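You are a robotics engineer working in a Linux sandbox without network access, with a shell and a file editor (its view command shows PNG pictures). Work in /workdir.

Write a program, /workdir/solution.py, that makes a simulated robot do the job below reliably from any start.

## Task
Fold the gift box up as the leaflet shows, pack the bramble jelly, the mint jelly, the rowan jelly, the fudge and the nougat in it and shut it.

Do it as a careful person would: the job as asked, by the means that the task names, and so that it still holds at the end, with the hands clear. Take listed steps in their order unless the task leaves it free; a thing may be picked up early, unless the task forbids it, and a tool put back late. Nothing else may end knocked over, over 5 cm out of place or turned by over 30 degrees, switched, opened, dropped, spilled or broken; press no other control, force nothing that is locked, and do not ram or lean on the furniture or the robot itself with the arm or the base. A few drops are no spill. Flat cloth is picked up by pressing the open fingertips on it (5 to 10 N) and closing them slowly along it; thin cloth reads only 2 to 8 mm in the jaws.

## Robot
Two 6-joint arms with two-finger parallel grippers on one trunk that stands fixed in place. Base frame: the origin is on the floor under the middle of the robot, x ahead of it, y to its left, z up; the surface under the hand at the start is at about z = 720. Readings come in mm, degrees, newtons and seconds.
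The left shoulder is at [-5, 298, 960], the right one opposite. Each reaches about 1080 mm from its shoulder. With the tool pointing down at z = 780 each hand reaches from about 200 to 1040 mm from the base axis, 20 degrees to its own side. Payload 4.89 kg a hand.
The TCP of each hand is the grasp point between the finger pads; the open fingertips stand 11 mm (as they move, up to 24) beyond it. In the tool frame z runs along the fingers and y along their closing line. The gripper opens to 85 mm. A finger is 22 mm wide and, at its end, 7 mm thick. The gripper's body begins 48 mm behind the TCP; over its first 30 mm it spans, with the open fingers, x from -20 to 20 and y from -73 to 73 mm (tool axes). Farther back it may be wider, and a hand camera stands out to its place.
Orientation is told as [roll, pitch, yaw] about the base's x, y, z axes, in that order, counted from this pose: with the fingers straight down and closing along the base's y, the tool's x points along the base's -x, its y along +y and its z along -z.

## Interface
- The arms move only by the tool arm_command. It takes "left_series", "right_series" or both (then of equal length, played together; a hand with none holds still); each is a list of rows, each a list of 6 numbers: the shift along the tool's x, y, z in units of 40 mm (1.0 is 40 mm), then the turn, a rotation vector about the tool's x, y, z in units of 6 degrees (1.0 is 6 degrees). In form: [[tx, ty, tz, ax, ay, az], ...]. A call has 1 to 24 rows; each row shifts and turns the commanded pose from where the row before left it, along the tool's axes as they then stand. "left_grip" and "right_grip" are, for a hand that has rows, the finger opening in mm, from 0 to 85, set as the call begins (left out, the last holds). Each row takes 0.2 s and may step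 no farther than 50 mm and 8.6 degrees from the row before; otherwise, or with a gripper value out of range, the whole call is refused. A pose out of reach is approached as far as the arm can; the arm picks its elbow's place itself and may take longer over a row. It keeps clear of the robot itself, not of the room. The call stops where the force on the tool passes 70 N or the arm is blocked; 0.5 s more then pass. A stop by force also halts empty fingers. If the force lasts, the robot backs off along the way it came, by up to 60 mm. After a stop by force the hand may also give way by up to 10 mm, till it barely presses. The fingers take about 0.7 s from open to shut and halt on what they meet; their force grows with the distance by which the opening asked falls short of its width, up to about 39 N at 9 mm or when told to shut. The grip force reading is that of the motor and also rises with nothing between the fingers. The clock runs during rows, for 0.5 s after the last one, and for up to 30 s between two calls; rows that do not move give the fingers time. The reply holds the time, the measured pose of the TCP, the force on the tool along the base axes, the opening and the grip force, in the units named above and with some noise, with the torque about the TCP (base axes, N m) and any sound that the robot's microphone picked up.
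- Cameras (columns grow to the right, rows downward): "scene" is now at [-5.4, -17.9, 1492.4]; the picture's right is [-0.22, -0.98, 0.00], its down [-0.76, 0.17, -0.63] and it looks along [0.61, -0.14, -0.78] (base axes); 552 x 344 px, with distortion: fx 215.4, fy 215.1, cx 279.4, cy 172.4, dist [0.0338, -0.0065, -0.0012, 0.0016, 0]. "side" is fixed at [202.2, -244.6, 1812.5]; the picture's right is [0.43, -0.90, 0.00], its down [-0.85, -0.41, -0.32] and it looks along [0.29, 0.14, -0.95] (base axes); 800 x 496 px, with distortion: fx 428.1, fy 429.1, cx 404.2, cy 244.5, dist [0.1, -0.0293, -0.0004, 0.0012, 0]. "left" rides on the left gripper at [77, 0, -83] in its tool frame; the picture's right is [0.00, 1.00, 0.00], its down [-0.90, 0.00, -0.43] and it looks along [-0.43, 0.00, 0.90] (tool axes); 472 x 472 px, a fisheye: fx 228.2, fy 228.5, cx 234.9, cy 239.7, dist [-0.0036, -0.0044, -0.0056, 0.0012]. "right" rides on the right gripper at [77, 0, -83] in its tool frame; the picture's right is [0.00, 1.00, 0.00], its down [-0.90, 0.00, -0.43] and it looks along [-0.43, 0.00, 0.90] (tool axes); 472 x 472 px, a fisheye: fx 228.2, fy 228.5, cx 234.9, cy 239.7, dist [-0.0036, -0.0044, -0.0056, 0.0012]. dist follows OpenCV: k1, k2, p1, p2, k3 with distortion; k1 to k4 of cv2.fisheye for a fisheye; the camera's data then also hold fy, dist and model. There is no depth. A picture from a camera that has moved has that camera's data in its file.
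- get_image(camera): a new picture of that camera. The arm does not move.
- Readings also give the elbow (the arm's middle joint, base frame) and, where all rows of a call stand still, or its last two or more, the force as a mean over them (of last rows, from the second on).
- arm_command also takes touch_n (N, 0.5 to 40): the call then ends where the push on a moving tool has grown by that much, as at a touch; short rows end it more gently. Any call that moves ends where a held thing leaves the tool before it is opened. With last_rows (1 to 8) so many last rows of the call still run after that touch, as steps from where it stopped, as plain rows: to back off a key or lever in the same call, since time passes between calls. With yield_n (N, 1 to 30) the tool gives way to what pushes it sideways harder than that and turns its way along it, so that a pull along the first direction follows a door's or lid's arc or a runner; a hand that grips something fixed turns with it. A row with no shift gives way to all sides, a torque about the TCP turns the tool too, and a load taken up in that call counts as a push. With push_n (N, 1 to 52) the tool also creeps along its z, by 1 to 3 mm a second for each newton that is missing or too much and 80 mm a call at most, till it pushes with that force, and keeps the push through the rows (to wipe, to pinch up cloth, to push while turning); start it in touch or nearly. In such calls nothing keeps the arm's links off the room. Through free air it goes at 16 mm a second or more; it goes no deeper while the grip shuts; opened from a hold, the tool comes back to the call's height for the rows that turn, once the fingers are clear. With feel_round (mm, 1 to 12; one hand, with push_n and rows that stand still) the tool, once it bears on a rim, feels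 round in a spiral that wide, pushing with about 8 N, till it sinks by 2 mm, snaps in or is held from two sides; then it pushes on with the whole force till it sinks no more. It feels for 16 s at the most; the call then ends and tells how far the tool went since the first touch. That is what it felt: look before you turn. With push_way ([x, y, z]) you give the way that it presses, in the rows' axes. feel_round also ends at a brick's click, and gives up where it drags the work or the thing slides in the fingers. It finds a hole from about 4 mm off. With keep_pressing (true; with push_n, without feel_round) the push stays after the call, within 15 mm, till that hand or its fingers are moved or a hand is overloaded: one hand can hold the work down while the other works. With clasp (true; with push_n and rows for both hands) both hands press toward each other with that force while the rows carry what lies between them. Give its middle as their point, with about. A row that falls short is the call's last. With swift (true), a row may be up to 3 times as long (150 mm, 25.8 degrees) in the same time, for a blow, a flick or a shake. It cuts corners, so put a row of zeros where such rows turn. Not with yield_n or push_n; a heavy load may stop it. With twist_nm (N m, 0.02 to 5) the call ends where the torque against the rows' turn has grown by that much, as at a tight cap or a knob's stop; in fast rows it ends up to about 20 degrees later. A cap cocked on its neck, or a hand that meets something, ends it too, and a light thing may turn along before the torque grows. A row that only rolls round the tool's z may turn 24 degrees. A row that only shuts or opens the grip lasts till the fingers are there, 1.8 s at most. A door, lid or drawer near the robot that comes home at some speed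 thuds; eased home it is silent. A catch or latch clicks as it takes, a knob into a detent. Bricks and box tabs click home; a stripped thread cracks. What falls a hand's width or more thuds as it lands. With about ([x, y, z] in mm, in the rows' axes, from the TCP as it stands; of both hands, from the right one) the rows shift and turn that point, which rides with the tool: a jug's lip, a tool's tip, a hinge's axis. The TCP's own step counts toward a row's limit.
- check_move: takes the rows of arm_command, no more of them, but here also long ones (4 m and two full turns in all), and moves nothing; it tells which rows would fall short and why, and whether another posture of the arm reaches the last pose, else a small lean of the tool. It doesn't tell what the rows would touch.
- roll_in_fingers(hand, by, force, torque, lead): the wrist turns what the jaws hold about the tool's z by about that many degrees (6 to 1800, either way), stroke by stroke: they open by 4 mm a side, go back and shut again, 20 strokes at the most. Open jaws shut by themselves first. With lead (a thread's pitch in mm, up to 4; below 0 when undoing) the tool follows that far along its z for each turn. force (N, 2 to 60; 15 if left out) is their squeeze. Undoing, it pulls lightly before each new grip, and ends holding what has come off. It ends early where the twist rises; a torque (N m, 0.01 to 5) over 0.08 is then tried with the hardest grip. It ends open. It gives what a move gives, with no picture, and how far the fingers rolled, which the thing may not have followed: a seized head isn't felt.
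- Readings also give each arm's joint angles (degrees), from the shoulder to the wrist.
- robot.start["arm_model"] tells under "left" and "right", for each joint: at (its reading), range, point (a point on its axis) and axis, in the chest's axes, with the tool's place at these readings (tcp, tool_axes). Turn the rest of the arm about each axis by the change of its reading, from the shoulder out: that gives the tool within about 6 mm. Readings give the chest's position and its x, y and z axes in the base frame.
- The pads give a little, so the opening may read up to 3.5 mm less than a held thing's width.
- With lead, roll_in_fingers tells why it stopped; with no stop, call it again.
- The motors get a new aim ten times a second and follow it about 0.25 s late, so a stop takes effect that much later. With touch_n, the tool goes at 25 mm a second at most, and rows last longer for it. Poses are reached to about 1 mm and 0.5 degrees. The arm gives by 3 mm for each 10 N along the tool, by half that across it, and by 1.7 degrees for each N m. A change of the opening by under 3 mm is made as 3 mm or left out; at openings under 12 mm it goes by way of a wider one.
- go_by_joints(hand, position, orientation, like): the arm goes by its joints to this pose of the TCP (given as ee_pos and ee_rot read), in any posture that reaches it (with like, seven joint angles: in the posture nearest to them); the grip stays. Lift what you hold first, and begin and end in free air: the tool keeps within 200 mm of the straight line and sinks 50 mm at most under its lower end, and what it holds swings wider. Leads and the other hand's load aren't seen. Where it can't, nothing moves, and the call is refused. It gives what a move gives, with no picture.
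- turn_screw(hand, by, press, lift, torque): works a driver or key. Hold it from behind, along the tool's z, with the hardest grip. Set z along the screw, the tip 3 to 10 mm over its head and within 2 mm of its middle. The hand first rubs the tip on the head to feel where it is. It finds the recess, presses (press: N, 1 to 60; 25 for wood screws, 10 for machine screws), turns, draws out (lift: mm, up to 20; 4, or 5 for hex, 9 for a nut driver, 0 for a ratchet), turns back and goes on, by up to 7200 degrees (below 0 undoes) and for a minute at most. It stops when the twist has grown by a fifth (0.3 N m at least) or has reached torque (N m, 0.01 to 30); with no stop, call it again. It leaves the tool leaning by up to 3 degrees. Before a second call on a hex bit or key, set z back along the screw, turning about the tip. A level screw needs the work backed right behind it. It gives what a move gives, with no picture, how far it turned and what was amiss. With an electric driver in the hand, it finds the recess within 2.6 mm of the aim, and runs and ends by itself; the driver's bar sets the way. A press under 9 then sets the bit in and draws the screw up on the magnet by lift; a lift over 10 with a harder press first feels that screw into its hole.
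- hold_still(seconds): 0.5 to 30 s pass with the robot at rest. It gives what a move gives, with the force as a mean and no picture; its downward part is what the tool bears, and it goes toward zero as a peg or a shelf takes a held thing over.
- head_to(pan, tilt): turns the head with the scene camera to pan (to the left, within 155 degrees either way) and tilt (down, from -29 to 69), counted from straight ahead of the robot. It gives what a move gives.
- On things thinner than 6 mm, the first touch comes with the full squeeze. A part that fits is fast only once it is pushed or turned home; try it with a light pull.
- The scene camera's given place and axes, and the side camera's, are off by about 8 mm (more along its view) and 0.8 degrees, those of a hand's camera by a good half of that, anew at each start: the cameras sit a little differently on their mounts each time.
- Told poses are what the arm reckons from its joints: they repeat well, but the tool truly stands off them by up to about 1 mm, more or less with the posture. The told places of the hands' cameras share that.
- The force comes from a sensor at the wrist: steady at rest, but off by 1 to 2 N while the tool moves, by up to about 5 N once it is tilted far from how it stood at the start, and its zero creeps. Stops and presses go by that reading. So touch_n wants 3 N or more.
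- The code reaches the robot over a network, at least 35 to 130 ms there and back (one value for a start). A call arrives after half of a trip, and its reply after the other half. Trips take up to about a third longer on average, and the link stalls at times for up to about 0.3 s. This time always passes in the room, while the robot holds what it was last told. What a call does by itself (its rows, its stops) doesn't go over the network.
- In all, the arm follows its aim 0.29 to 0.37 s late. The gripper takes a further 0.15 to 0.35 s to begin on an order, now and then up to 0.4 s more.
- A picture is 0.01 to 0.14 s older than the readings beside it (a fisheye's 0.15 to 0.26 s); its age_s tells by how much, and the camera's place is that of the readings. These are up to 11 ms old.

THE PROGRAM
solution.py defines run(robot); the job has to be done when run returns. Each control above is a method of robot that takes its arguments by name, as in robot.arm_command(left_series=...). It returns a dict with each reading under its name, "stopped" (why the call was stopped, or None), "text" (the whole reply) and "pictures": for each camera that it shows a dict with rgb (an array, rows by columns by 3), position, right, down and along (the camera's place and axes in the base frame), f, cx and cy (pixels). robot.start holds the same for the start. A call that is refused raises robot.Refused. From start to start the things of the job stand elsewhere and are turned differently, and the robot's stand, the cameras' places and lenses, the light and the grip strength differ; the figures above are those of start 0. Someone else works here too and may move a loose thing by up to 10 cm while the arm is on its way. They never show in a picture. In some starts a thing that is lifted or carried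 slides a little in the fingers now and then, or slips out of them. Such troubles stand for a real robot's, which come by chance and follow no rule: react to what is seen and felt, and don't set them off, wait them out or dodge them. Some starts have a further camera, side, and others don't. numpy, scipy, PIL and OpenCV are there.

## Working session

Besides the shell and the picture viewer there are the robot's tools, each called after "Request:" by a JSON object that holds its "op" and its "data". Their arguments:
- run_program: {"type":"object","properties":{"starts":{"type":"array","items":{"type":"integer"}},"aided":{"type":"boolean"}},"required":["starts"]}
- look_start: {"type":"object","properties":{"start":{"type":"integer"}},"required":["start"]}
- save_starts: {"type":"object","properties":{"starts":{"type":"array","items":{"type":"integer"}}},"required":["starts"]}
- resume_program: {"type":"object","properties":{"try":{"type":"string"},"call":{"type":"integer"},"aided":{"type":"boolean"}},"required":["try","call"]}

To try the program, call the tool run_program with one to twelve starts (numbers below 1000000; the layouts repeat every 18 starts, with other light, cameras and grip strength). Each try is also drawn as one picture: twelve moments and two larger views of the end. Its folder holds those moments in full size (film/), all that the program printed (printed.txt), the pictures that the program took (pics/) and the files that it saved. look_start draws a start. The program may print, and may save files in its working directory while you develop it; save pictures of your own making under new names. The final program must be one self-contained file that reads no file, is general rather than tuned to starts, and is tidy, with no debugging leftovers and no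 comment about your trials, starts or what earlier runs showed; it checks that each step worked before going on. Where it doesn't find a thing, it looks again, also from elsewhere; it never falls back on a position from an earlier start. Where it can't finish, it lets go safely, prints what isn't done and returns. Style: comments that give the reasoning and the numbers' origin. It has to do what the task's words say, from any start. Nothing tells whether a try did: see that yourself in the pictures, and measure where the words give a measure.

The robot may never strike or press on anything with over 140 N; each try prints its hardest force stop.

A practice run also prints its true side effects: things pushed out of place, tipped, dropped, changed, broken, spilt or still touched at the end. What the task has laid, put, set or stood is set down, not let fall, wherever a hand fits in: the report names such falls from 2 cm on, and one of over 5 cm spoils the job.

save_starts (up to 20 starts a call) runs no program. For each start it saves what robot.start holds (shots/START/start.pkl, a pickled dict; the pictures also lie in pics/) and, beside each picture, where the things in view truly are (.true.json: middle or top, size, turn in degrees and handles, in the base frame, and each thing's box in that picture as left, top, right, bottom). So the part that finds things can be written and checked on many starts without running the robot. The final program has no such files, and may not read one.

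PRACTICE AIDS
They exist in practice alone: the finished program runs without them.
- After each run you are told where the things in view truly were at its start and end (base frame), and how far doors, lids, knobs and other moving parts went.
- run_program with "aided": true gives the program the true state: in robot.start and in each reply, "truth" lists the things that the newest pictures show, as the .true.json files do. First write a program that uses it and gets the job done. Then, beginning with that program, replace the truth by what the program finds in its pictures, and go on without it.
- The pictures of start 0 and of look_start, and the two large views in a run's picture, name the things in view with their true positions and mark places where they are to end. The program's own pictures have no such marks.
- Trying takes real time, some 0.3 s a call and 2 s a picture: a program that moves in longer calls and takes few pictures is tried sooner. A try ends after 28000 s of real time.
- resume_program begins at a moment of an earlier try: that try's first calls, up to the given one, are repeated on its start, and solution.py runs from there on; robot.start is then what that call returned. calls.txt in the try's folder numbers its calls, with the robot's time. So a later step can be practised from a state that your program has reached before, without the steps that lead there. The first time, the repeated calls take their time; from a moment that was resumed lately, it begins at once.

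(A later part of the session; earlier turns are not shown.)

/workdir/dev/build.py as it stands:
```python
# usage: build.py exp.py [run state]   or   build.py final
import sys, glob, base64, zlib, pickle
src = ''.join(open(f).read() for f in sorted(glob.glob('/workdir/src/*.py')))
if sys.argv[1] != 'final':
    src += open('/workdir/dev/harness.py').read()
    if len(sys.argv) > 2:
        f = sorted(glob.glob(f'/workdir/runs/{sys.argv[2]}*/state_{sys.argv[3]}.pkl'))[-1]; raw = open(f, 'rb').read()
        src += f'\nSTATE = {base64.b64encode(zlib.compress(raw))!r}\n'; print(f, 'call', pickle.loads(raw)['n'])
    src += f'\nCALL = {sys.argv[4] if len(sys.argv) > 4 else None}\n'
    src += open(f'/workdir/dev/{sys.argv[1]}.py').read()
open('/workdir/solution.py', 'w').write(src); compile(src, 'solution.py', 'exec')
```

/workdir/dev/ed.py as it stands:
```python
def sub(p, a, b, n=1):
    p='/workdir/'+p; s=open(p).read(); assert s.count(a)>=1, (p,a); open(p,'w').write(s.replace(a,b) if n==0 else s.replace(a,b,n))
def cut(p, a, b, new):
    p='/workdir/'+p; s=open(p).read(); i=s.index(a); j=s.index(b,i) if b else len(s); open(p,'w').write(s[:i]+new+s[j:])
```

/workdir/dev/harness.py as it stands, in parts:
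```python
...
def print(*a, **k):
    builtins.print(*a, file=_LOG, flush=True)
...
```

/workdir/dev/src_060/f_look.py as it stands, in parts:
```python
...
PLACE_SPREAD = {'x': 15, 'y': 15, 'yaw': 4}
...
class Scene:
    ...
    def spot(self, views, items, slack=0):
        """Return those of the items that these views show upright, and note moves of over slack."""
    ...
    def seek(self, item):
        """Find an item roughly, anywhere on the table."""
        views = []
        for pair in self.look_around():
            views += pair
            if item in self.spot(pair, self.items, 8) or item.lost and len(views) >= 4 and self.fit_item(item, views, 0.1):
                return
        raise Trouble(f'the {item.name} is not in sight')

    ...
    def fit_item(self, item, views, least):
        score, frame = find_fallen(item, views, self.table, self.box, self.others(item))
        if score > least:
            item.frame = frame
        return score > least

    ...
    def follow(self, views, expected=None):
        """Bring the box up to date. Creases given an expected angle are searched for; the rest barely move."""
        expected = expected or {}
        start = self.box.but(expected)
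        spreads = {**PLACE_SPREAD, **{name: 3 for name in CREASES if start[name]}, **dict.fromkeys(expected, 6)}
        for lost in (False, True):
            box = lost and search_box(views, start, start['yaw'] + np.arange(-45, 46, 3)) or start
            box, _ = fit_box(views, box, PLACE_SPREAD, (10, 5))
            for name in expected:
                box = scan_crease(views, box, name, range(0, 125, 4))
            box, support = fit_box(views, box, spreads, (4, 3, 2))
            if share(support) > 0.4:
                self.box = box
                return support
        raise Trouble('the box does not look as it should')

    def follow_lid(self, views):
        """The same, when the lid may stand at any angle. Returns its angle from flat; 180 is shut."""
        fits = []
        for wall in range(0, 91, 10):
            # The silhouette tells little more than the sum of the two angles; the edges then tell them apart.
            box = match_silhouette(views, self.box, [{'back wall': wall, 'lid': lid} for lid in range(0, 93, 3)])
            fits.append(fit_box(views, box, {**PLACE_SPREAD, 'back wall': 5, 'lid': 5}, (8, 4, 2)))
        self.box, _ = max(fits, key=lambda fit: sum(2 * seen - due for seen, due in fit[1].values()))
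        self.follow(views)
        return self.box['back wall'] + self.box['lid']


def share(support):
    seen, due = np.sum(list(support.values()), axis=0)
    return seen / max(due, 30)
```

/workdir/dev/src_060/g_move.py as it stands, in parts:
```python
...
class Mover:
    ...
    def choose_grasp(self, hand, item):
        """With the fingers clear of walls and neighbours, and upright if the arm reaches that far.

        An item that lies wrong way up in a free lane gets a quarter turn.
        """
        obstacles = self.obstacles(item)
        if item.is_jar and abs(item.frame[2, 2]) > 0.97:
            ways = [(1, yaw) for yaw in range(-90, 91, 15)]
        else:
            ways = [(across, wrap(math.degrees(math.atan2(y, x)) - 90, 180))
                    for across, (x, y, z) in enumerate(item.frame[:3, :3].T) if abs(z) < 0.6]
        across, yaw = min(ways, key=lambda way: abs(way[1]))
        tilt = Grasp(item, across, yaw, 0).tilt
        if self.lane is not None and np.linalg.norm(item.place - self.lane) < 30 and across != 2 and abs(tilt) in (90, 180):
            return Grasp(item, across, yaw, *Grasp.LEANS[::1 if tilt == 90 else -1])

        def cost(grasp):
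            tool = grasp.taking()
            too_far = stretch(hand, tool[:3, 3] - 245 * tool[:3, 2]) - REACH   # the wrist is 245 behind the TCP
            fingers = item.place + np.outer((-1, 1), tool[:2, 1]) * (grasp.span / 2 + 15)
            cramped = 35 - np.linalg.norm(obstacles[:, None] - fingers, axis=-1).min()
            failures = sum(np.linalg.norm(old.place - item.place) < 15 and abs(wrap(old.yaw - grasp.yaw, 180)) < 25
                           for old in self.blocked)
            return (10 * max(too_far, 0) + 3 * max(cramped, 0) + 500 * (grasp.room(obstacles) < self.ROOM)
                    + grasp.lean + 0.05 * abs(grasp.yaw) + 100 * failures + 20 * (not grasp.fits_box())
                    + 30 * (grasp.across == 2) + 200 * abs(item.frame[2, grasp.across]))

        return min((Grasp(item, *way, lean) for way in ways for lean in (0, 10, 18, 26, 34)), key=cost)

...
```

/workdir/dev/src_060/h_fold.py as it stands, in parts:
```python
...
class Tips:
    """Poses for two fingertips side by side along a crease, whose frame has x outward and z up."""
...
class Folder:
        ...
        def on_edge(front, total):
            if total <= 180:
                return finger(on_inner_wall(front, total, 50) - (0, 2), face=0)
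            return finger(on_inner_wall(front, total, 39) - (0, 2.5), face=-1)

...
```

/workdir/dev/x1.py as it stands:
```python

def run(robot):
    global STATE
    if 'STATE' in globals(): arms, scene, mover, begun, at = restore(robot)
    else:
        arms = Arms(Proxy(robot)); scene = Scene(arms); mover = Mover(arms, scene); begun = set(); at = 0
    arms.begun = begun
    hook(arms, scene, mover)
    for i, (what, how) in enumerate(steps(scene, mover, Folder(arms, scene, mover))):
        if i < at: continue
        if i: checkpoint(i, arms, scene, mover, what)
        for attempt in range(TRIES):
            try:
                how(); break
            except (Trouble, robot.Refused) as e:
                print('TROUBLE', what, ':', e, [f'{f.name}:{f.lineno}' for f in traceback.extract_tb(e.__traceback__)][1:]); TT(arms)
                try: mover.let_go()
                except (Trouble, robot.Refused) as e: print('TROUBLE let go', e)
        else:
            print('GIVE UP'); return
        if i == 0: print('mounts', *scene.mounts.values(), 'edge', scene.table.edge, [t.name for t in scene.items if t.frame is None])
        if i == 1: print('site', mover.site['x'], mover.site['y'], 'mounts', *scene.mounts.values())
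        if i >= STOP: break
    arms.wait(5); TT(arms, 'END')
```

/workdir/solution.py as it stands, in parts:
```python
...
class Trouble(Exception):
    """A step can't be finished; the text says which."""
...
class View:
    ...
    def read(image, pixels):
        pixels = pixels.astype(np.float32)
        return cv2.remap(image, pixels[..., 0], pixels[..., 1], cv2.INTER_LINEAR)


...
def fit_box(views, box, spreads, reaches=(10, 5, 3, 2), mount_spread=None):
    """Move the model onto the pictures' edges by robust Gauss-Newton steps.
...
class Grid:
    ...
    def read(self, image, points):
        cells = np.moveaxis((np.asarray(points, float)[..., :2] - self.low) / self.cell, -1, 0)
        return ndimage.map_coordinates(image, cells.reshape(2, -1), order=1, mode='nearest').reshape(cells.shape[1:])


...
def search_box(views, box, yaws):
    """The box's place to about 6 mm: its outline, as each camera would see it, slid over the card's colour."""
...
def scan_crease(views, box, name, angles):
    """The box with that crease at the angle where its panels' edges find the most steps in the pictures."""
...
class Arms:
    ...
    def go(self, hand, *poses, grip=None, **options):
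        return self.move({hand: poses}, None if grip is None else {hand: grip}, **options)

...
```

```bash
cd /workdir && cat src/h_fold.py src/i_run.py
```

```text
# ---------------------------------------------------------------- folding

def outer_face(angle, distance):
    """A point on a folding panel's outer face, as (outward from its crease, up from the table)."""
    cos, sin = heading(angle)
    return np.array([distance * cos + CARD / 2 * sin, CARD / 2 + distance * sin - CARD / 2 * cos])


def on_inner_wall(front, total, distance):
    """A point on the inner wall while it rolls over; the narrow wall top takes 0.6 of the bend between them."""
    top = front + min(0.6 * (total - front), 90)
    return WALL_HEIGHT * heading(front) + TOP_WIDTH * heading(top) + outer_face(total, distance)


class Tips:
    """Poses for two fingertips side by side along a crease, whose frame has x outward and z up."""

    def __init__(self, frame, opening, camera_outward=True):
        self.frame, self.opening, self.side = frame, opening, 1 if camera_outward else -1

    def __call__(self, first, second=None, lean=0, up=0, face=1):
        """Put the fingers' inward face (face -1: outward, 0: middle), up from their ends, at these (x, z)."""
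        first, second = np.array(first, float), np.array(first if second is None else second, float)
        dx, dz = second - first
        apart = self.opening + 4.8   # between the middles of the two tips
        closing = -self.side * unit((dx, math.sqrt(max(apart ** 2 - dx ** 2 - dz ** 2, 1)), dz))
        cos, sin = heading(lean)
        pointing = np.array([-sin, 0, -cos])
        axes = tool_axes(pointing - closing * (pointing @ closing), closing)
        x, z = (first + second) / 2
        return tool_at(self.frame, (x, 0, z), axes, (-FINGER * self.side * face, 0, tip_length(self.opening) - up))

    def shut(self):
        return Tips(self.frame, 0, self.side > 0)


class Folder:
    """Folds the creases. One hand pins the blank to the table while the other works.

    A crease yields at about 240 N mm and springs back to 0.65 * (angle - 12) after being held
    for 8 s, so each panel is folded well past square.
    """

    DWELL = 8
    # Wings under 85 would land on the sides. The flap is left at about 80, since its spring
    # against the front wall is what holds the lid shut.
    ON_LID = {'left wing': 85, 'right wing': 85, 'flap': 68}

    def __init__(self, arms, scene, mover):
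        self.arms, self.scene, self.mover = arms, scene, mover
        self.begun = set()   # the creases that have been tried

    @property
    def front_hand(self):
        return self.scene.box.hands()[0]

    @property
    def lid_hand(self):
        return self.scene.box.hands()[1]

    def frame(self, x=0, y=0, facing=0):
        return self.scene.box.working_frame() @ pose((x, y, 0), turn(Z, facing))

    def named(self, sx, part):
        return ('left ' if sx * self.scene.box.mirror() < 0 else 'right ') + part

    def overview(self, height=170):
        """Both hands let go, and look at the box from where they see no panel edge-on."""
        self.arms.lift_both(self.scene.level() + height)
        self.arms.move({self.front_hand: [tool_at(self.frame(), (45, -135, height), DOWN)],
                        self.lid_hand: [tool_at(self.frame(), (45, 200, height), DOWN)]}, dict.fromkeys(HANDS, 85))
        views = self.scene.look()
        self.arms.settle()
        return views

    def prepare(self, creases=()):
        """See where everything is now, and how those of these creases stand that were tried before."""
        scene, views = self.scene, self.overview()
        scene.follow(views, {name: scene.box[name] for name in creases if name in self.begun})
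        scene.spot(views, scene.items)
        if self.mover.make_room():
            scene.follow(self.overview())

    def verify(self, least):
        """Check that each of these creases stays folded by at least its angle."""
        self.scene.follow(self.overview(), {name: self.scene.box[name] for name in least})
        for name, angle in least.items():
            if self.scene.box[name] < angle:
                raise Trouble(f'the {name} does not stay folded')

    def hold(self, hand, touching, force):
        """Hold the box down, and see that it has not been moved while the hand was on its way."""
        before = self.scene.box
        self.arms.press(hand, touching, force)
        self.scene.follow(self.scene.look())
        if np.any(np.array(self.scene.box.distance(before)) > (12, 6)):
            raise Trouble('the box has moved')

    def pin(self, hand, y, lean, force=25):
        """Hold the blank on its middle line, leaning toward this hand's own end to leave the other one room."""
        axes = turn(X, lean if hand == self.front_hand else -lean) @ DOWN
        self.hold(hand, tool_at(self.frame(), (0, y, CARD + 1.5), axes), force)

    def get_under(self, hand, tips, edge, push=7, overhang=0):
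        """Get two fingertips under a cut edge that lies flat on the table, that far from its crease.

        The first finger pushes into the edge and lifts it by friction; the second slides in below
        before the first lets go and joins it.
        """
        arms = self.arms
        outward = tips.frame[:3, 0]
        out = edge + 6 + overhang
        arms.go(hand, tips((out, 90), (out + 5, 90)), grip=tips.opening)
        arms.lower(hand, tips((out, 6), (out + 5, 7)))
        rest = arms.force(hand)
        for _ in range(4):
            arms.go(hand, tips((edge + 5, -2), (edge + 10, 0)), step=3)
            excess = (arms.force(hand) - rest)[2] - 3.5
            if abs(excess) < 2:
                break
            tips.frame = shifted(tips.frame, GIVE * excess * Z)
        for _ in range(3):
            arms.go(hand, *[tips((edge - push, -2), (edge - push + 9, 0))] * 2, step=2)
            if (arms.force(hand) - rest) @ outward > 8:
                break
            tips.frame = shifted(tips.frame, -3 * outward)
        x = edge - push
        arms.go(hand, tips((x - 0.5, 10), (x + 9, 1)), tips((x - 0.5, 10), (x - 1.5, 1.5)), step=2)
        arms.go(hand, tips((x + 9, 10), (x - 1.5, 2)), tips((x + 9, 2), (x - 1.5, 2)), tips((x, 2)), step=3)

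    @staticmethod
    def behind(tips, edge, angle):
        """The fingers behind a rising panel, overlapping its edge by about 9 mm."""
        if angle >= 90:
            return tips(outer_face(angle, edge - 9))
        inset, drop = np.interp(angle, (0, 50, 85), (6, 5, 0)), np.interp(angle, (60, 90), (6, 9))
        return tips(outer_face(angle, edge - inset) - (0, drop))

    def fold_panel(self, hand, name, tips, edge, furthest):
        """Crease a short panel so that it stays up."""
        arms, scene = self.arms, self.scene
        start = scene.box[name]
        self.begun.add(name)
        if start < 35:
            self.get_under(hand, tips, edge)
            arms.go(hand, *[self.behind(tips, edge, angle) for angle in np.r_[15:50:3, 50:101:5]])
        else:
            arms.go(hand, tips((edge + 6, 90)), grip=tips.opening)
            arms.lower(hand, tips((edge + 6, 15)))
            arms.go(hand, *[self.behind(tips, edge, angle) for angle in np.linspace(start - 10, 100, 10)])
        # Past square the load is along the fingers, which an open finger can't bear.
        arms.go(hand, *[tips(outer_face(angle, edge - 7)) for angle in np.linspace(100, furthest, 12)], grip=0)
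        arms.wait(self.DWELL)
        arms.go(hand, *[tips(outer_face(angle, edge - 7)) for angle in np.linspace(furthest, 62, 12)])
        arms.go(hand, shifted(arms.aim[hand], 90 * Z), grip=tips.opening)
        scene.follow(scene.look(), {name: 82})

    def sides(self):
        least = {'left side': 68, 'right side': 68}
        self.prepare(least)
        self.pin(self.lid_hand, 45, 35)
        for sx in (-1, 1):
            name = self.named(sx, 'side')
            if self.scene.box[name] < least[name]:
                # 139 asked gives 135, beyond which the straight ears would meet the base.
                tips = Tips(self.frame(sx * SIDE_X, -15, 90 - 90 * sx), 50, sx < 0)
                self.fold_panel(self.front_hand, name, tips, SIDE_HEIGHT, 139)
        self.verify(least)

    def fold_ear(self, hand, name, sx, sy):
        """Sweep an ear in about its upright crease with shut fingers."""
        arms, scene, frame = self.arms, self.scene, self.frame()
        self.begun.add(name)
        # A back ear that overhangs the back wall's crease would block it, so these go further.
        height, furthest = 20, 138 if sy < 0 else 150
        crease = np.array([sx * (SIDE_X + 5), sy * EAR_Y])   # the side leans out by 5 mm at the finger's height
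        # The fingers' narrow edge faces the ear at the end of the sweep; the camera stays on the robot's side.
        axes = turn(Z, -45 * sx * sy) @ DOWN

        def at(angle, z=height, gap=0):
            cos, sin = heading(angle)
            stand_off = CARD / 2 + gap + np.abs(heading(angle - 135)) @ (FINGER, 14)
            place = crease + 40 * np.array([-sx * sin, sy * cos]) + stand_off * np.array([sx * cos, sy * sin])
            return tool_at(frame, (*place, z), axes)

        arms.go(hand, shifted(arms.aim[hand], max(frame[2, 3] + 115 - arms.aim[hand][2, 3], 0) * Z),
                at(0, 90, 18), grip=0)
        arms.lower(hand, at(0, gap=18))
        arms.go(hand, *[at(angle) for angle in np.linspace(0, furthest, 16)], step=8)
        arms.wait(self.DWELL)
        arms.go(hand, *[at(angle) for angle in np.linspace(furthest, 65, 8)], at(65, 100))
        scene.follow(scene.look(), {name: 82})

    def ears(self, sy):
        worker, holder = (self.front_hand, self.lid_hand)[::-sy]
        names = {sx: self.named(sx, 'front ear' if sy < 0 else 'back ear') for sx in (-1, 1)}
        least = dict.fromkeys(names.values(), 68)
        self.prepare(least)
        self.pin(holder, -40 * sy, 35, 15)
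        for sx, name in names.items():
            if self.scene.box[name] < least[name]:
                self.fold_ear(worker, name, sx, sy)
        self.verify(least)

    def ramp_up(self, hand, tips, edge, lean):
        """Raise a long panel to 40 degrees on leaning fingers; upright ones would buckle its creases."""
        self.arms.go(hand, tips((edge - 6, 10), up=8), tips((edge - 6, 14), lean=lean / 2, up=10),
                     tips((edge - 5, 25), lean=lean, up=12), tips((edge - 6, 31), lean=lean, up=20), step=3, spin=4)
        first = math.degrees(math.asin(36 / edge))
        self.arms.go(hand, *[tips(outer_face(angle, edge - 3), lean=lean, up=20) for angle in np.arange(first, 41, 3)])

    def roll_front_wall(self):
        """Raise the front wall and crease its two upper folds with shut fingers."""
        arms, scene, hand = self.arms, self.scene, self.front_hand
        edge = WALL_HEIGHT + TOP_WIDTH + INNER_HEIGHT
        tips = Tips(self.frame(0, FRONT_Y, -90), 46)   # both fingers fit between the tabs
        self.get_under(hand, tips, edge)
        self.ramp_up(hand, tips, edge, 30)
        arms.go(hand, *[tips(outer_face(angle, edge - np.interp(angle, (42, 60), (3, 12))),
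                             lean=np.interp(angle, (60, 95), (30, 0)), up=np.interp(angle, (42, 60), (20, 0)))
                        for angle in np.r_[42:97:3]])
        # The wall has pushed the ears square, and its upper creases bend a little under the fingers.
        scene.box.update({'left front ear': 89, 'right front ear': 89, 'wall top': 7, 'inner wall': 6})
        scene.follow(scene.look(), {'front wall': 88})
        if scene.box['front wall'] < 65:
            raise Trouble('the front wall did not come up')
        finger = Tips(self.frame(0, FRONT_Y, -90), 0)

        def on_edge(front, total):
            if total <= 180:
                return finger(on_inner_wall(front, total, 50) - (0, 2), face=0)
            return finger(on_inner_wall(front, total, 39) - (0, 2.5), face=-1)

        arms.go(hand, *[finger(on_inner_wall(93, total, 45)) for total in (110, 115, 120, 125)], on_edge(94, 140),
                grip=0, step=6)
        # Pushing on the inner wall's end holds the front wall back. Past square it would jam the ears.
        arms.go(hand, *[on_edge(front, total) for front, total in zip(np.linspace(94, 76, 5), np.linspace(140, 148, 5))],
                *[on_edge(np.interp(total, (180, 215), (75, 82)), total) for total in range(155, 216, 5)])
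        arms.wait(self.DWELL)
        arms.go(hand, *[on_edge(82, total) for total in (205, 195, 185)],
                *[finger(point, face=0) for point in ((-20, 56), (-2, 57), (5, 62), (15, 75), (25, 100))], step=5)
        arms.go(hand, finger((25, 140), face=0))

    def pinch_front_wall(self):
        """Squeeze the inner wall down against the front wall, so that its tabs stand over their slots."""
        arms, hand, frame = self.arms, self.front_hand, self.frame(-22, FRONT_Y, -90)

        def jaws(outer, inner):
            span = np.array([inner[0] - outer[0], 0, inner[1] - outer[1]])
            opening = np.linalg.norm(span)
            axes = tool_axes((-span[2], 0, span[0]), span)
            x, z = (np.asarray(outer) + inner) / 2
            return tool_at(frame, (x, 0, z), axes, (0, 0, tip_length(opening))), opening

        def leaning(outer):
            return jaws(outer, outer + 73 * heading(120))[0]

        # The outer finger stands the wall up again. The jaws then shut in short steps, since they
        # and the arm don't start together, and the inner finger has to land on the inner wall's face.
        arms.go(hand, leaning((85, 75)), grip=73)
        arms.go(hand, leaning((40, 32)), leaning((5, 32)), step=10)
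        stages = [((5, 32), (5, 32) + opening * heading(angle)) for opening, angle in ((66, 123), (59, 128), (53, 135))]
        for total in range(180, 261, 10):
            inner = on_inner_wall(np.interp(total, (205, 230), (83, 89)), total, np.interp(total, (180, 200), (36, 40)))
            height = min(32, inner[1] - np.interp(total, (200, 240), (10, 0)))
            stages.append(((np.interp(total, (205, 230), (5, 1.5)), height), inner))
        for outer, inner in stages:
            goal, opening = jaws(outer, inner)
            arms.go(hand, goal, goal, grip=opening)
        # The tabs now scrape over the base, which takes the full squeeze for about 10 s.
        arms.go(hand, jaws((1.5, 17), (-7.5, 17))[0], grip=0)

    def seat_front_wall(self):
        """The other hand presses the pinched wall's top down till the tabs are home; they click at 15 N."""
        arms, hand = self.arms, self.lid_hand
        finger = Tips(self.frame(72, FRONT_Y, 90), 0)
        arms.rise(hand, 125)
        for sway in (-2, 2) * 8:
            if arms.opening(self.front_hand) < 10.5:   # three layers of card read 9.2
                break
            arms.go(self.front_hand, *[shifted(arms.aim[self.front_hand], sway * Z)] * 8)
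        arms.press(hand, finger((TOP_WIDTH, WALL_HEIGHT + 6), lean=30, face=0), 32)
        arms.grip(self.front_hand, 40)
        arms.rise(hand, 30)
        arms.go(hand, finger((130, 150), lean=30, face=0))
        arms.rise(self.front_hand, 100)

    def front_wall(self):
        arms, scene = self.arms, self.scene
        self.prepare(('front wall', 'wall top', 'inner wall'))
        if not arms.clicks:
            self.pin(self.lid_hand, 45, 25)
            self.begun.add('front wall')
            if 'inner wall' not in self.begun:
                self.roll_front_wall()
                self.begun.update(('wall top', 'inner wall'))
            self.pinch_front_wall()
            self.seat_front_wall()
        if not arms.clicks:
            raise Trouble('the tabs of the front wall did not click')
        scene.box.update({name: 90 for name in CREASES if 'front' in name or 'side' in name},
                         **{'wall top': 92, 'inner wall': 87})

    def swing_lid_up(self, edge):
        """Raise the back wall, and the lid with it, up to the ears. Returns the fingers' poses."""
        tips = Tips(self.frame(0, BACK_Y, 90), 50, False)
        self.get_under(self.lid_hand, tips, edge, 6, 15 * (self.scene.box['flap'] > 35))
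        self.ramp_up(self.lid_hand, tips, edge, 40)
        self.arms.go(self.lid_hand, *[tips(outer_face(angle, edge - np.interp(angle, (45, 60), (3, 25))), lean=40,
                                           up=np.interp(angle, (45, 60), (20, 0))) for angle in range(42, 100, 4)])
        return tips

    def find_lid(self, step):
        """Look at the box and return the lid's angle from flat. After a failed try it may stand anyhow."""
        if step in self.begun:
            return self.scene.follow_lid(self.overview(290))
        self.scene.follow(self.overview())
        self.begun.add(step)
        return 0

    def back_wall(self):
        """Crease the back wall. Only the shut lid can hold it up, so it is laid back for the next steps."""
        arms, scene, hand = self.arms, self.scene, self.lid_hand
        if 'back wall' not in self.begun:
            self.prepare()
        self.find_lid('back wall')
        self.hold(self.front_hand, Tips(self.frame(0, -35, -90), 0)((0, CARD), lean=20, face=-1), 25)
        if scene.box['back wall'] < 18:
            edge = FLAP_Y + FLAP_HEIGHT - BACK_Y
            tips = self.swing_lid_up(edge)
            arms.go(hand, *[tips(outer_face(angle, edge - 25), lean=40) for angle in range(95, 39, -5)],
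                    tips((edge + 10, 150), lean=40))
            scene.follow_lid(scene.look())
            if scene.box['back wall'] < 18:   # it springs back to about 30
                raise Trouble('the back wall did not come up')
        self.lay_lid_back()

    def lay_lid_back(self):
        """Push the lid down on the table again, while the other hand holds the tray."""
        arms, hand = self.arms, self.lid_hand
        finger = Tips(self.frame(0, BACK_Y, 90), 0, False)
        arms.go(hand, finger((280, 270)), finger((70, 270), face=0), grip=0)
        arms.go(hand, *[finger(135 * heading(angle) + (0, CARD), face=0) for angle in range(60, -1, -5)])
        arms.wait(self.DWELL)
        self.scene.box.update({'back wall': 3, 'lid': -1})   # about where they come to rest

    def wings_and_flap(self):
        """They are creased while the lid lies flat, since it then has the table to back it."""
        least = self.ON_LID
        self.prepare(least)
        self.pin(self.front_hand, 175, 25)
        for sx in (-1, 1):
            name = self.named(sx, 'wing')
            if self.scene.box[name] < least[name]:
                tips = Tips(self.frame(sx * WING_X, 240, 90 - 90 * sx), 44, sx < 0)
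                self.fold_panel(self.lid_hand, name, tips, WING_HEIGHT - 1, 157)
        if self.scene.box['flap'] < least['flap']:
            self.fold_panel(self.lid_hand, 'flap', Tips(self.frame(0, FLAP_Y, 90), 50), FLAP_HEIGHT, 136)
        self.verify(least)

    def check_contents(self):
        """Everything has to be seen in the tray before the lid hides it, and nothing may have been bent."""
        scene, mover = self.scene, self.mover
        for _ in range(4):
            views = self.overview()
            scene.follow(views, {name: scene.box[name] for name in self.ON_LID})
            seen = scene.spot(views, scene.items)
            for item in scene.items:
                item.lost |= item not in seen
            for item in scene.items:
                if item.lost:
                    mover.locate(item)
            missing = [item for item in scene.items if not mover.is_packed(item)]
            for item in missing:
                mover.pack(item)
            if any(scene.box[name] < angle - 2 for name, angle in self.ON_LID.items()):   # 2 for the sight's error
                self.wings_and_flap()
            elif not missing and not mover.make_room():
                return
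        raise Trouble('things do not stay in their places')

    def on_lid(self, total, wall=90):
        """Shut fingers on the lid's outer face, when lid and back wall together have turned by total."""
        finger = Tips(self.frame(0, BACK_Y, 90), 0, False)
        return finger(WALL_HEIGHT * heading(wall) + outer_face(total, 138), lean=np.interp(total, (100, 170), (40, 15)))

    def on_flap(self, total, inward=13):
        """Shut fingers on the flap's outer face, that far inside the front wall's crease."""
        crease = CARD / 2 + WALL_HEIGHT + (FLAP_Y - LID_Y) * heading(total)[1]
        # Lower than 66 the leaning fingers would meet the front wall.
        return Tips(self.frame(0, FRONT_Y, -90), 0)((-inward, max(crease - 28, 66)), lean=35)

    def stand_lid_up(self, total):
        """Bring the lid upright, with the other hand holding the front wall down."""
        arms, scene, hand = self.arms, self.scene, self.lid_hand
        front = Tips(self.frame(0, FRONT_Y, -90), 0)
        self.hold(self.front_hand, front((0, WALL_HEIGHT + CARD), lean=20, face=0), 25)
        if total < 40:
            self.swing_lid_up(FLAP_Y - BACK_Y + CARD / 2)
        else:
            wall = scene.box['back wall']
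            behind = self.on_lid(total - 15, wall - 5)
            arms.go(hand, shifted(behind, 120 * Z), grip=0)
            arms.lower(hand, behind)
            arms.go(hand, *[self.on_lid(*angles) for angles in np.linspace((total - 15, wall - 5), (102, 90), 8)])
        if scene.follow_lid(scene.look()) < 85:
            raise Trouble('the lid did not come up')

    def tuck_flap(self):
        """Swing the lid over, with the other hand steering the flap in behind the front wall."""
        arms, hand, helper = self.arms, self.lid_hand, self.front_hand
        if not arms.go(hand, *[self.on_lid(total) for total in range(105, 136, 5)], grip=0):
            raise Trouble('the lid met something')
        arms.rise(helper, 8)
        arms.go(helper, self.on_flap(158, -35))
        arms.go(hand, *[self.on_lid(total) for total in (142, 148, 153, 158)])
        arms.go(helper, self.on_flap(158), step=5)
        totals = range(159, 170)
        if not arms.move({hand: [self.on_lid(total) for total in totals],
                          helper: [self.on_flap(total) for total in totals]}, touch_n=12):
            raise Trouble('the lid met something')
        arms.go(helper, self.on_flap(169, -40))

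    def shut_lid(self):
        arms, scene, hand = self.arms, self.scene, self.lid_hand
        total = self.find_lid('lid')
        if total < 160:
            self.stand_lid_up(total)
            self.tuck_flap()
        else:
            arms.go(hand, shifted(self.on_lid(160), 40 * Z), grip=0)
        arms.go(hand, *[self.on_lid(total) for total in np.arange(170, 184.1, 0.5)], touch_n=15)
        arms.wait(self.DWELL)
        arms.go(hand, shifted(arms.aim[hand], 25 * Z), step=2)
        scene.box.update({'left wing': 90, 'right wing': 90, 'flap': 90})
        views = self.overview()
        # Seen from above, a lid that is slightly ajar hides in the tray's outline; a low view shows it.
        arms.go(self.front_hand, tool_at(self.frame(), (-110, -90, 130), turn(Y, -30) @ DOWN))
        total = scene.follow_lid(views + scene.look(self.front_hand))
        arms.lift_both(scene.level() + 200)
        if total < 176:
            raise Trouble('the lid does not stay shut')


# ---------------------------------------------------------------- the job

def steps(scene, mover, folder):
    """The job in the leaflet's order, as (what, how). Each step first looks how far it has got."""
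    return [('find the blank', scene.survey),
            ('lay the blank within reach', mover.make_room),
            ('fold up the sides', folder.sides),
            ('fold in the front ears', partial(folder.ears, -1)),
            ('fold in the back ears', partial(folder.ears, 1)),
            ('roll over the front wall', folder.front_wall),
            ('fold up the back wall', folder.back_wall),
            ("fold up the lid's wings and flap", folder.wings_and_flap),
            *[(f'pack the {item.name}', partial(mover.pack, item)) for item in scene.items],
            ('check the contents', folder.check_contents),
            ('shut the lid', folder.shut_lid)]


def run(robot):
    arms = Arms(robot)
    scene = Scene(arms)
    mover = Mover(arms, scene)
    job = steps(scene, mover, Folder(arms, scene, mover))
    for index, (what, how) in enumerate(job):
        for _ in range(6):
            try:
                how()
                break
            except (Trouble, robot.Refused) as trouble:
                print(f'Trying to {what}: {trouble}.')
                with suppress(Trouble, robot.Refused):
                    mover.let_go()
        else:
            print('Not done: ' + '; '.join(what for what, _ in job[index:]) + '.')
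            return
    print('The box is folded, packed and shut.')
```

```bash
cd /workdir && cat src/d_find.py
```

```text
# ---------------------------------------------------------------- finding things

class Item:
    """A thing to pack: a glass jar (white disc in a coloured lid) or a cream carton (coloured label on top)."""

    def __init__(self, name, colour, is_jar, slot):
        self.name, self.colour, self.is_jar, self.slot = name, colour, is_jar, slot
        self.size = np.array((43, 43, 42) if is_jar else (70, 42, 24))
        self.radius = 21.5 if is_jar else 41
        self.frame = None   # at its middle, with z toward its top
        self.lost = False   # it has been out of the hand's control, and may lie anywhere and anyhow

    @property
    def place(self):
        return self.frame[:2, 3]

    def stand(self, place, yaw, floor_z):
        self.frame = pose((*place, floor_z + self.size[2] / 2), turn(Z, yaw))

    def upright(self):
        return self.frame[2, 2] > 0.97

    def half_height(self):
        return self.size[np.argmax(np.abs(self.frame[2, :3]))] / 2

    def outline(self):
        """Points round its top and its foot, as seen from above."""
        rim = np.array([heading(angle) for angle in range(0, 360, 15)])
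        if not self.is_jar:
            rim /= np.abs(rim).max(axis=1, keepdims=True)
        return carry(self.frame, np.vstack([np.insert(rim, 2, z, axis=1) for z in (-1, 1)]) * self.size / 2)[:, :2]


def things_to_pack():
    """In the order asked. The slots, in the box's frame, leave room for fingers, wings and flap."""
    return [Item('bramble jelly', 'purple', True, (-57, 37)), Item('mint jelly', 'lime', True, (0, 37)),
            Item('rowan jelly', 'red', True, (57, 37)), Item('fudge', 'red', False, (-33, -29)),
            Item('nougat', 'blue', False, (33, -29))]


def colour_masks(rgb):
    """Colour classes, by hue, saturation and value as measured once the wood is balanced to WOOD."""
    hue, strength, value = np.moveaxis(cv2.cvtColor(rgb / np.float32(255), cv2.COLOR_RGB2HSV), -1, 0)

    def band(low, high, least):
        return ((hue - low) % 360 < (high - low) % 360) & (strength > least) & (value > 0.22)

    return {'wood': band(25, 40, 0.42), 'card': band(116, 165, 0.22), 'pale': (strength < 0.36) & (value > 0.6),
            'red': band(345, 21, 0.38), 'purple': band(260, 345, 0.2), 'lime': band(62, 114, 0.25),
            'blue': band(200, 245, 0.2), 'maroon': band(300, 22, 0.15) & (value < 0.45),
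            'cream': band(35.5, 62, 0) & (strength < 0.48),
            'seen': (value > 0.3) & ((strength > 0.25) | (value > 0.62))}


class Grid:
    """A map of a level plane; rows run along the base's x, columns along its y."""

    def __init__(self, low, high, cell):
        self.low, self.cell = np.array(low, float), cell
        self.points = np.stack(np.meshgrid(*(np.arange(a, b + 0.1, cell) for a, b in zip(low, high)),
                                           indexing='ij'), axis=-1).astype(float)

    def masks(self, view, height):
        pixels = view.pixels(np.dstack([self.points, np.full(self.points.shape[:2], height)]))
        return colour_masks(view.read(view.balanced, pixels) * view.shows(pixels)[..., None])

    def read(self, image, points):
        cells = np.moveaxis((np.asarray(points, float)[..., :2] - self.low) / self.cell, -1, 0)
        return ndimage.map_coordinates(image, cells.reshape(2, -1), order=1, mode='nearest').reshape(cells.shape[1:])


def table_grid(cell):
    """All that the arms can reach in front of the robot, with a border."""
    return Grid((300, -800), (1250, 800), cell)


def stencil(size, cell, yaw):
    """Coordinates of a square of cells in a frame that is turned by yaw about its middle."""
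    grid = Grid((-size, -size), (size, size), cell)
    return grid.points @ turn(Z, yaw)[:2, :2]


def mean_under(mask, shape):
    return cv2.filter2D(mask.astype(np.float32), -1, shape.astype(np.float32) / shape.sum(),
                        borderType=cv2.BORDER_CONSTANT)


def search_box(views, box, yaws):
    """The box's place to about 6 mm: its outline, as each camera would see it, slid over the card's colour."""
    grid, half = table_grid(6), 80
    votes = [2. * masks['card'] - masks['seen'] for masks in (grid.masks(view, box['z']) for view in views)]
    best = 0, None
    for yaw in yaws:
        turned = box.but({'yaw': float(yaw)})
        outlines = [carry(frame, np.insert(panel.outline, 2, 0, axis=1))
                    for frame, panel in zip(turned.frames(), PANELS.values())]
        score = 0
        for view, vote in zip(views, votes):
            eye, inside = view.eye(), np.zeros((2 * half + 1,) * 2, np.uint8)
            for points in outlines:
                cast = eye + (points - eye) * ((eye[2] - box['z']) / np.maximum(eye[2] - points[:, 2:], 30))
                cells = (cast[:, :2] - (box['x'], box['y'])) / grid.cell + half
                cv2.fillPoly(inside, [cells[:, ::-1].round().astype(np.int32)], 1)
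            border = cv2.dilate(inside, np.ones((7, 7), np.uint8)) - inside
            score = score + (mean_under(vote, inside) - mean_under(vote, border)) / len(views)
        if score.max() > best[0]:
            x, y = grid.points.reshape(-1, 2)[score.argmax()]
            best = score.max(), turned.but({'x': x, 'y': y})
    return best[1] if best[0] > 0.7 else None   # a perfect match that all views show scores 2


def scan_crease(views, box, name, angles):
    """The box with that crease at the angle where its panels' edges find the most steps in the pictures."""
    def carried(panel):
        return panel == name or panel is not None and carried(PANELS[panel].parent)

    moving = np.array([carried(panel) for panel in PANELS])

    def score(angle):
        total = 0
        for view in views:
            index, _, _, _, found, covered = match_edges(view, box.but({name: angle}), 2.5)
            total += np.sum(np.where(found, 1, np.where(covered, 0, -0.5))[moving[EDGE_PANEL[index]]])
        return total

    return box.but({name: float(max(angles, key=score))})


def match_item(item, view, grid, floor_z, yaws):
    """The best match of the item's top: score from 0 to 1, place and yaw."""
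    masks, best = grid.masks(view, floor_z + item.size[2]), (0, None, 0)
    if masks[item.colour].sum() * grid.cell ** 2 < 150:
        return best
    for yaw in [0] if item.is_jar else yaws:
        u, v = np.abs(np.moveaxis(stencil(48, grid.cell, yaw), -1, 0))
        if item.is_jar:
            reach = np.hypot(u, v)
            pale, coloured, around = reach < 16, (reach > 17) & (reach < 21.5), (reach > 17) & (reach < 27)
        else:
            pale, coloured = (u > 21) & (u < 35) & (v < 21), (u < 20) & (v < 21)
            around = (u < 41) & (v < 27) & ((u > 36) | (v > 22))
        score = mean_under(masks[item.colour], coloured) * mean_under(masks['pale'], pale) * (
            1 - mean_under(masks['pale'], around))
        if score.max() > best[0]:
            best = float(score.max()), grid.points.reshape(-1, 2)[score.argmax()], float(yaw)
    return best


def find_item(item, views, floor_z):
    """Place and yaw of the upright item from the view that shows it best, or None."""
    found = []
    for view in views:
        score, place, yaw = match_item(item, view, table_grid(3), floor_z, range(0, 180, 15))
        if score > 0.1:
            score, place, yaw = match_item(item, view, Grid(place - 60, place + 60, 1), floor_z,
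                                           np.arange(yaw - 12, yaw + 13, 2))
            found.append((score, place, yaw))
    if not found:
        return None
    score, place, yaw = max(found, key=lambda match: match[0])
    # A clear view of the item scores over 0.55. Red beside pale is common and scores up to 0.42,
    # and nobody shifts a thing by more than 100, so these two cases need the better match.
    doubtful = item.colour == 'red' or item.frame is not None and np.linalg.norm(place - item.place) > 130
    return (place, yaw) if score > (0.47 if doubtful else 0.28) else None


def item_surface(item):
    """Points 6 mm apart on the item's opaque faces, their normals, and their look: 0 coloured, 1 pale, 2 either."""
    rows = []
    if item.is_jar:
        # Rings of the lid and of the jelly, as radius, height, upward part of the normal, and look.
        for radius, z, up, look in ((3, 21, 1, 1), (8, 21, 1, 1), (13, 21, 1, 1), (19, 21, 1, 0), (21.5, 19, 0, 0),
                                    (21.5, 14, 0, 0), (20, 12, -1, 0), *[(18, z, 0, 2) for z in (3, -3, -9, -15)],
                                    *[(radius, -17, -1, 0) for radius in (3, 9, 15)]):
            for out in map(heading, np.linspace(0, 360, round(radius), endpoint=False)):
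                rows.append((*radius * out, z, *(1 - abs(up)) * out, up, look))
    else:
        for normal in (X, Y, Z, -X, -Y, -Z):
            spans = [[side * size / 2] if side else np.linspace(3 - size / 2, size / 2 - 3, round(size / 6))
                     for side, size in zip(normal, item.size)]
            rows += [(*point, *normal, not (normal[2] > 0 and abs(point[0]) < 20)) for point in product(*spans)]
    rows = np.array(rows, np.float32)
    return rows[:, :3], rows[:, 3:6], rows[:, 6].astype(int)


def surface_votes(item, view, table, floor_z):
    """For each look of item_surface, a map of how far the picture speaks for it (1) or against it (-1)."""
    masks = table.grid.masks(view, floor_z)
    coloured = 1. * (masks[item.colour] | masks['maroon'] & (item.colour == 'purple'))   # bramble jelly is maroon
    pale = 1. * (masks['pale'] | masks['cream'])
    ground = masks['card'] | masks['wood'] & ~masks['cream']
    # Lettering and glare put pale into the coloured parts.
    votes = np.float32([coloured, pale - coloured, coloured + 0.7 * pale]) - ground
    # The floor counts for nothing, and neither does what the furniture may hide.
    cells = table.grid.points
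    clear = [table.clearance(cells + (view.eye()[:2] - cells) * share) > 0 for share in (0.15, 0.3, 0.45)]
    return ndimage.gaussian_filter(votes * np.all([table.is_open(cells), *clear], axis=0), (0, 0.7, 0.7))


def find_fallen(item, views, table, box, others):
    """Score (up to 1) and frame of an item however it lies: the best of random poses, bred over 24 rounds."""
    random, grid, floor_z = np.random.default_rng(0), table.grid, box['z']
    points, normals, looks = item_surface(item)
    votes = [surface_votes(item, view, table, floor_z) for view in views]

    def read(eye, vote, look, places):
        cast = eye[:2] + (places[..., :2] - eye[:2]) * (eye[2] - floor_z) / np.maximum(eye[2] - places[..., 2:], 30)
        cells = np.clip((cast - grid.low) / grid.cell, 0, np.array(vote.shape[1:]) - 1).round().astype(int)
        return vote[look, cells[..., 0], cells[..., 1]]

    def is_free(middles):
        return np.all([table.is_open(middles), *[
            np.any(np.abs(carry(np.linalg.inv(other.frame), middles)) > other.size / 2 + 8, axis=1)
            for other in others]], axis=0)

    def doubt(middles):
        return np.linalg.norm(middles[:, :2] - item.place, axis=1) / 2000

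    def judge(middles, turns):
        """The area that agrees with the pictures less the area that doesn't, and the area that shows."""
        axes = np.swapaxes(turns.as_matrix(), 1, 2)
        places, outward, agreed, shown = points @ axes + middles[:, None], normals @ axes, 0, 0
        for view, vote in zip(views, votes):
            sight = view.eye() - middles
            facing = np.einsum('nij,nj->ni', outward, sight / np.linalg.norm(sight, axis=1, keepdims=True)).clip(0)
            agreed += np.sum(facing * read(view.eye(), vote, looks, places), axis=1)
            shown += facing.sum(axis=1)
        return np.where(is_free(middles), agreed - doubt(middles) * shown, -np.inf), shown

    seeds = np.vstack([np.insert(grid.points[::3, ::3].reshape(-1, 2), 2, floor_z + z, axis=1) for z in (15, 35, 55)])
    seeds = seeds[is_free(seeds)]
    evidence = sum(read(view.eye(), vote, 2, seeds) for view, vote in zip(views, votes))
    chance = np.exp(15 * (evidence / len(views) - doubt(seeds)))
    middles = random.choice(seeds, 3000, p=chance / chance.sum())
    turns = Rotation.from_quat(random.normal(size=(3000, 4)))
    for spread in np.geomspace(1, 0.08, 24):
        # It lies on the table, or else on the box and its contents.
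        resting = floor_z + np.max(turns.inv().apply(-Z) @ points.T, axis=1)
        middles[:, 2] = np.clip(middles[:, 2], resting, resting + 2 + 55 * (BLANK.distance(box, middles) < 1))
        score, shown = judge(middles, turns)
        best = np.argmax(score)
        frame, quality = pose(middles[best], turns[best].as_matrix()), score[best] / shown[best]
        # Parents are drawn from six groups by where their tops point, so that no way up dies out early.
        tops = np.argmax(turns.apply(Z) @ np.vstack([np.eye(3), -np.eye(3)]).T, axis=1)
        parents = np.repeat([np.argsort(-np.where(tops == top, score, -np.inf))[:8] for top in range(6)], 16)
        noise = random.normal(size=(len(parents), 6)) * spread
        noise[::16] = 0
        middles = middles[parents] + 6 * noise[:, :3]
        turns = Rotation.from_rotvec(15 * noise[:, 3:], degrees=True) * turns[parents]
    return quality, squared(item, frame)


def squared(item, frame):
    """The frame set level if it nearly is, and a jar's turned about its axis till its y is level."""
    axes = frame[:3, :3]
    if item.is_jar:
        top = axes[:, 2]
        across = unit(np.cross(Z, top))
        axes = np.column_stack([np.cross(across, top), across, top])
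    k = np.argmax(np.abs(axes[2]))
    if abs(axes[2, k]) > 0.95:
        axes = Rotation.align_vectors([Z * np.sign(axes[2, k])], [axes[:, k]])[0].as_matrix() @ axes
    return pose(frame[:3, 3], axes)


class Table:
    """The table's near edge, and how far each spot lies from the things that stand on it for good."""

    def __init__(self, views, box, items):
        self.grid = grid = table_grid(2)
        free = np.zeros(grid.points.shape[:2], bool)
        for view in views:
            free |= ndimage.binary_opening(grid.masks(view, box['z'])['wood'], iterations=4)
        columns = free[:, free.sum(axis=0) * grid.cell > 200]
        if not columns.size:
            raise Trouble('the table is not in sight')
        depth = ndimage.uniform_filter1d(columns.astype(float), 17, axis=0)
        self.edge = grid.low[0] + grid.cell * np.median(np.argmax(depth > 0.5, axis=0))
        free |= BLANK.distance(box, grid.points) < 12
        for item in items:
            # What an item hides from the cameras is table too.
            free |= np.linalg.norm(grid.points - item.place, axis=-1) < item.radius + 12
        free |= grid.points[..., 0] < self.edge + 12
        taken = ndimage.binary_opening(~free, iterations=12, border_value=1)
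        self.room = ndimage.distance_transform_edt(~taken) * grid.cell

    def clearance(self, points):
        return self.grid.read(self.room, points)

    def is_open(self, points):
        return (self.clearance(points) > 0) & (points[..., 0] > self.edge)


class Ground:
    """An area in the box's frame, made of polygons."""

    def __init__(self, polygons):
        self.grid = grid = Grid((-300, -350), (300, 500), 2)
        inside = np.any([in_polygon(grid.points.reshape(-1, 2), np.array(polygon)) for polygon in polygons], axis=0)
        self.distances = ndimage.distance_transform_edt(~inside.reshape(grid.points.shape[:2])) * grid.cell

    def distance(self, box, points):
        """How far points lie outside it, up to 100 or so."""
        return self.grid.read(self.distances, (points[..., :2] - (box['x'], box['y'])) @ turn(Z, box['yaw'])[:2, :2])


BLANK = Ground([panel.outline for panel in PANELS.values()])
# Where the fingers come down beside the sides, the wings, and the blank's two ends.
FINGER_ROOM = Ground([[(-x, y0), (x, y0), (x, y1), (-x, y1)]
                      for x, y0, y1 in ((185, -75, 45), (172, 180, 300), (60, -232, 385))])
```

```bash
cd /workdir && grep -n "follow(" src/*.py | grep -v "scene.follow(\|self.follow(" ; grep -n "= *\(self\.\|scene\.\)*follow(" src/*.py; grep -n "follow" dev/x1.py dev/build.py 2>/dev/null | head; cat dev/ed.py; awk 'length > 120 {print FILENAME": "FNR}' src/*.py
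```

```text
src/f_look.py:134:    def follow(self, views, expected=None):
def sub(p, a, b, n=1):
    p='/workdir/'+p; s=open(p).read(); assert s.count(a)>=1, (p,a); open(p,'w').write(s.replace(a,b) if n==0 else s.replace(a,b,n))
def cut(p, a, b, new):
    p='/workdir/'+p; s=open(p).read(); i=s.index(a); j=s.index(b,i) if b else len(s); open(p,'w').write(s[:i]+new+s[j:])
src/f_look.py: 104
src/g_move.py: 177
src/h_fold.py: 238
```

```bash
cd /workdir && cat > /tmp/e.py <<'EOF'
import sys; sys.path.insert(0,'/workdir/dev')
from ed import *
cut('src/f_look.py', "        for lost in (False, True):\n", "    def follow_lid", '''
        def fit(box):
            box, _ = fit_box(views, box, PLACE_SPREAD, (10, 5))
            for name in expected:
                box = scan_crease(views, box, name, range(0, 125, 4))
            box, support = fit_box(views, box, spreads, (4, 3, 2))
            return share(support), box

        # Shadows and fingers leave a right fit with a share of 0.4 to 0.8; chance gives a wrong one about 0.25.
        fits = [fit(start)]
        if fits[0][0] < 0.5:
            fits.append(fit(search_box(views, start, start['yaw'] + np.arange(-45, 46, 3)) or start))
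        quality, box = max(fits, key=lambda result: result[0])
        if quality < 0.35:
            raise Trouble('the box does not look as it should')
        self.box = box

''')
sub('src/f_look.py', """            if item in self.spot(pair, self.items, 8) or item.lost and len(views) >= 4 and self.fit_item(item, views, 0.1):
                return
""", """            if item in self.spot(pair, self.items, 8):
                return
            if item.lost and len(views) >= 4 and self.fit_item(item, views, 0.1):
                return
""")
sub('src/f_look.py', """def share(support):
""", """def share(support):
    \"\"\"The part of the box's visible edge points that lie on a step in the pictures.\"\"\"
""")
sub('src/g_move.py', """        if self.lane is not None and np.linalg.norm(item.place - self.lane) < 30 and across != 2 and abs(tilt) in (90, 180):
""", """        in_lane = self.lane is not None and np.linalg.norm(item.place - self.lane) < 30
        if in_lane and across != 2 and abs(tilt) in (90, 180):
""")
sub('src/h_fold.py', """        arms.go(hand, *[on_edge(front, total) for front, total in zip(np.linspace(94, 76, 5), np.linspace(140, 148, 5))],
""", """        arms.go(hand, *[on_edge(*angles) for angles in np.linspace((94, 140), (76, 148), 5)],
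""")
EOF
python3 /tmp/e.py && awk 'length > 120 {print FILENAME": "FNR}' src/*.py; cat dev/build.py; sed -n 130,160p src/f_look.py
cat > dev/unused.py <<'EOF'
import ast, collections
src=open('/workdir/solution.py').read(); t=ast.parse(src)
uses=collections.Counter()
for n in ast.walk(t):
    if isinstance(n,ast.Name) and isinstance(n.ctx,ast.Load): uses[n.id]+=1
    if isinstance(n,ast.Attribute) and isinstance(n.ctx,ast.Load): uses[n.attr]+=1
for n in ast.walk(t):
    if isinstance(n,(ast.FunctionDef,ast.ClassDef)) and not uses[n.name] and not n.name.startswith('__'): print('unused def',n.name)
    if isinstance(n,ast.Attribute) and isinstance(n.ctx,ast.Store) and not uses[n.attr]: print('unused attr',n.attr)
    if isinstance(n,(ast.Import,ast.ImportFrom)):
        for a in n.names:
            if not uses[a.asname or a.name]: print('unused import',a.name)
for n in t.body:
    if isinstance(n,ast.Assign):
        for x in ast.walk(n):
            if isinstance(x,ast.Name) and isinstance(x.ctx,ast.Store) and not uses[x.id]: print('unused global',x.id)
for f in ast.walk(t):
    if isinstance(f,ast.FunctionDef):
        st={x.id for x in ast.walk(f) if isinstance(x,ast.Name) and isinstance(x.ctx,ast.Store)}|{a.arg for a in f.args.args}
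        ld={x.id for x in ast.walk(f) if isinstance(x,ast.Name) and isinstance(x.ctx,ast.Load)}
        for v in st-ld-{'_','self'}: print('unused local',f.name,v)
EOF
python3 dev/build.py final && python3 dev/unused.py
```

```text
# usage: build.py exp.py [run state]   or   build.py final
import sys, glob, base64, zlib, pickle
src = ''.join(open(f).read() for f in sorted(glob.glob('/workdir/src/*.py')))
if sys.argv[1] != 'final':
    src += open('/workdir/dev/harness.py').read()
    if len(sys.argv) > 2:
        f = sorted(glob.glob(f'/workdir/runs/{sys.argv[2]}*/state_{sys.argv[3]}.pkl'))[-1]; raw = open(f, 'rb').read()
        src += f'\nSTATE = {base64.b64encode(zlib.compress(raw))!r}\n'; print(f, 'call', pickle.loads(raw)['n'])
    src += f'\nCALL = {sys.argv[4] if len(sys.argv) > 4 else None}\n'
    src += open(f'/workdir/dev/{sys.argv[1]}.py').read()
open('/workdir/solution.py', 'w').write(src); compile(src, 'solution.py', 'exec')
                self.follow(views)
        self.spot(views, self.others(item), 4)
        if not self.fit_item(item, views, 0.2):
            raise Trouble(f'the {item.name} is no longer where it was')
        item.lost = False

    def follow(self, views, expected=None):
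        """Bring the box up to date. Creases given an expected angle are searched for; the rest barely move."""
        expected = expected or {}
        start = self.box.but(expected)
        spreads = {**PLACE_SPREAD, **{name: 3 for name in CREASES if start[name]}, **dict.fromkeys(expected, 6)}

        def fit(box):
            box, _ = fit_box(views, box, PLACE_SPREAD, (10, 5))
            for name in expected:
                box = scan_crease(views, box, name, range(0, 125, 4))
            box, support = fit_box(views, box, spreads, (4, 3, 2))
            return share(support), box

        # Shadows and fingers leave a right fit with a share of 0.4 to 0.8; chance gives a wrong one about 0.25.
        fits = [fit(start)]
        if fits[0][0] < 0.5:
            fits.append(fit(search_box(views, start, start['yaw'] + np.arange(-45, 46, 3)) or start))
        quality, box = max(fits, key=lambda result: result[0])
        if quality < 0.35:
            raise Trouble('the box does not look as it should')
        self.box = box

    def follow_lid(self, views):
        """The same, when the lid may stand at any angle. Returns its angle from flat; 180 is shut."""
        fits = []
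unused def run
unused def shut
```

```bash
cd /workdir && cat > /tmp/e.py <<'EOF'
import sys; sys.path.insert(0,'/workdir/dev')
from ed import *
sub('src/h_fold.py', """
    def shut(self):
        return Tips(self.frame, 0, self.side > 0)
""", "")
sub('src/f_look.py', "chance gives a wrong one about 0.25.", "a wrong one mostly has under 0.3.")
EOF
python3 /tmp/e.py && grep -n "\.shut()" src/*.py; python3 dev/build.py final && python3 dev/unused.py; awk 'length > 120 {print FILENAME": "FNR}' solution.py; cp -r src dev/src_061
```

```text
unused def run
```

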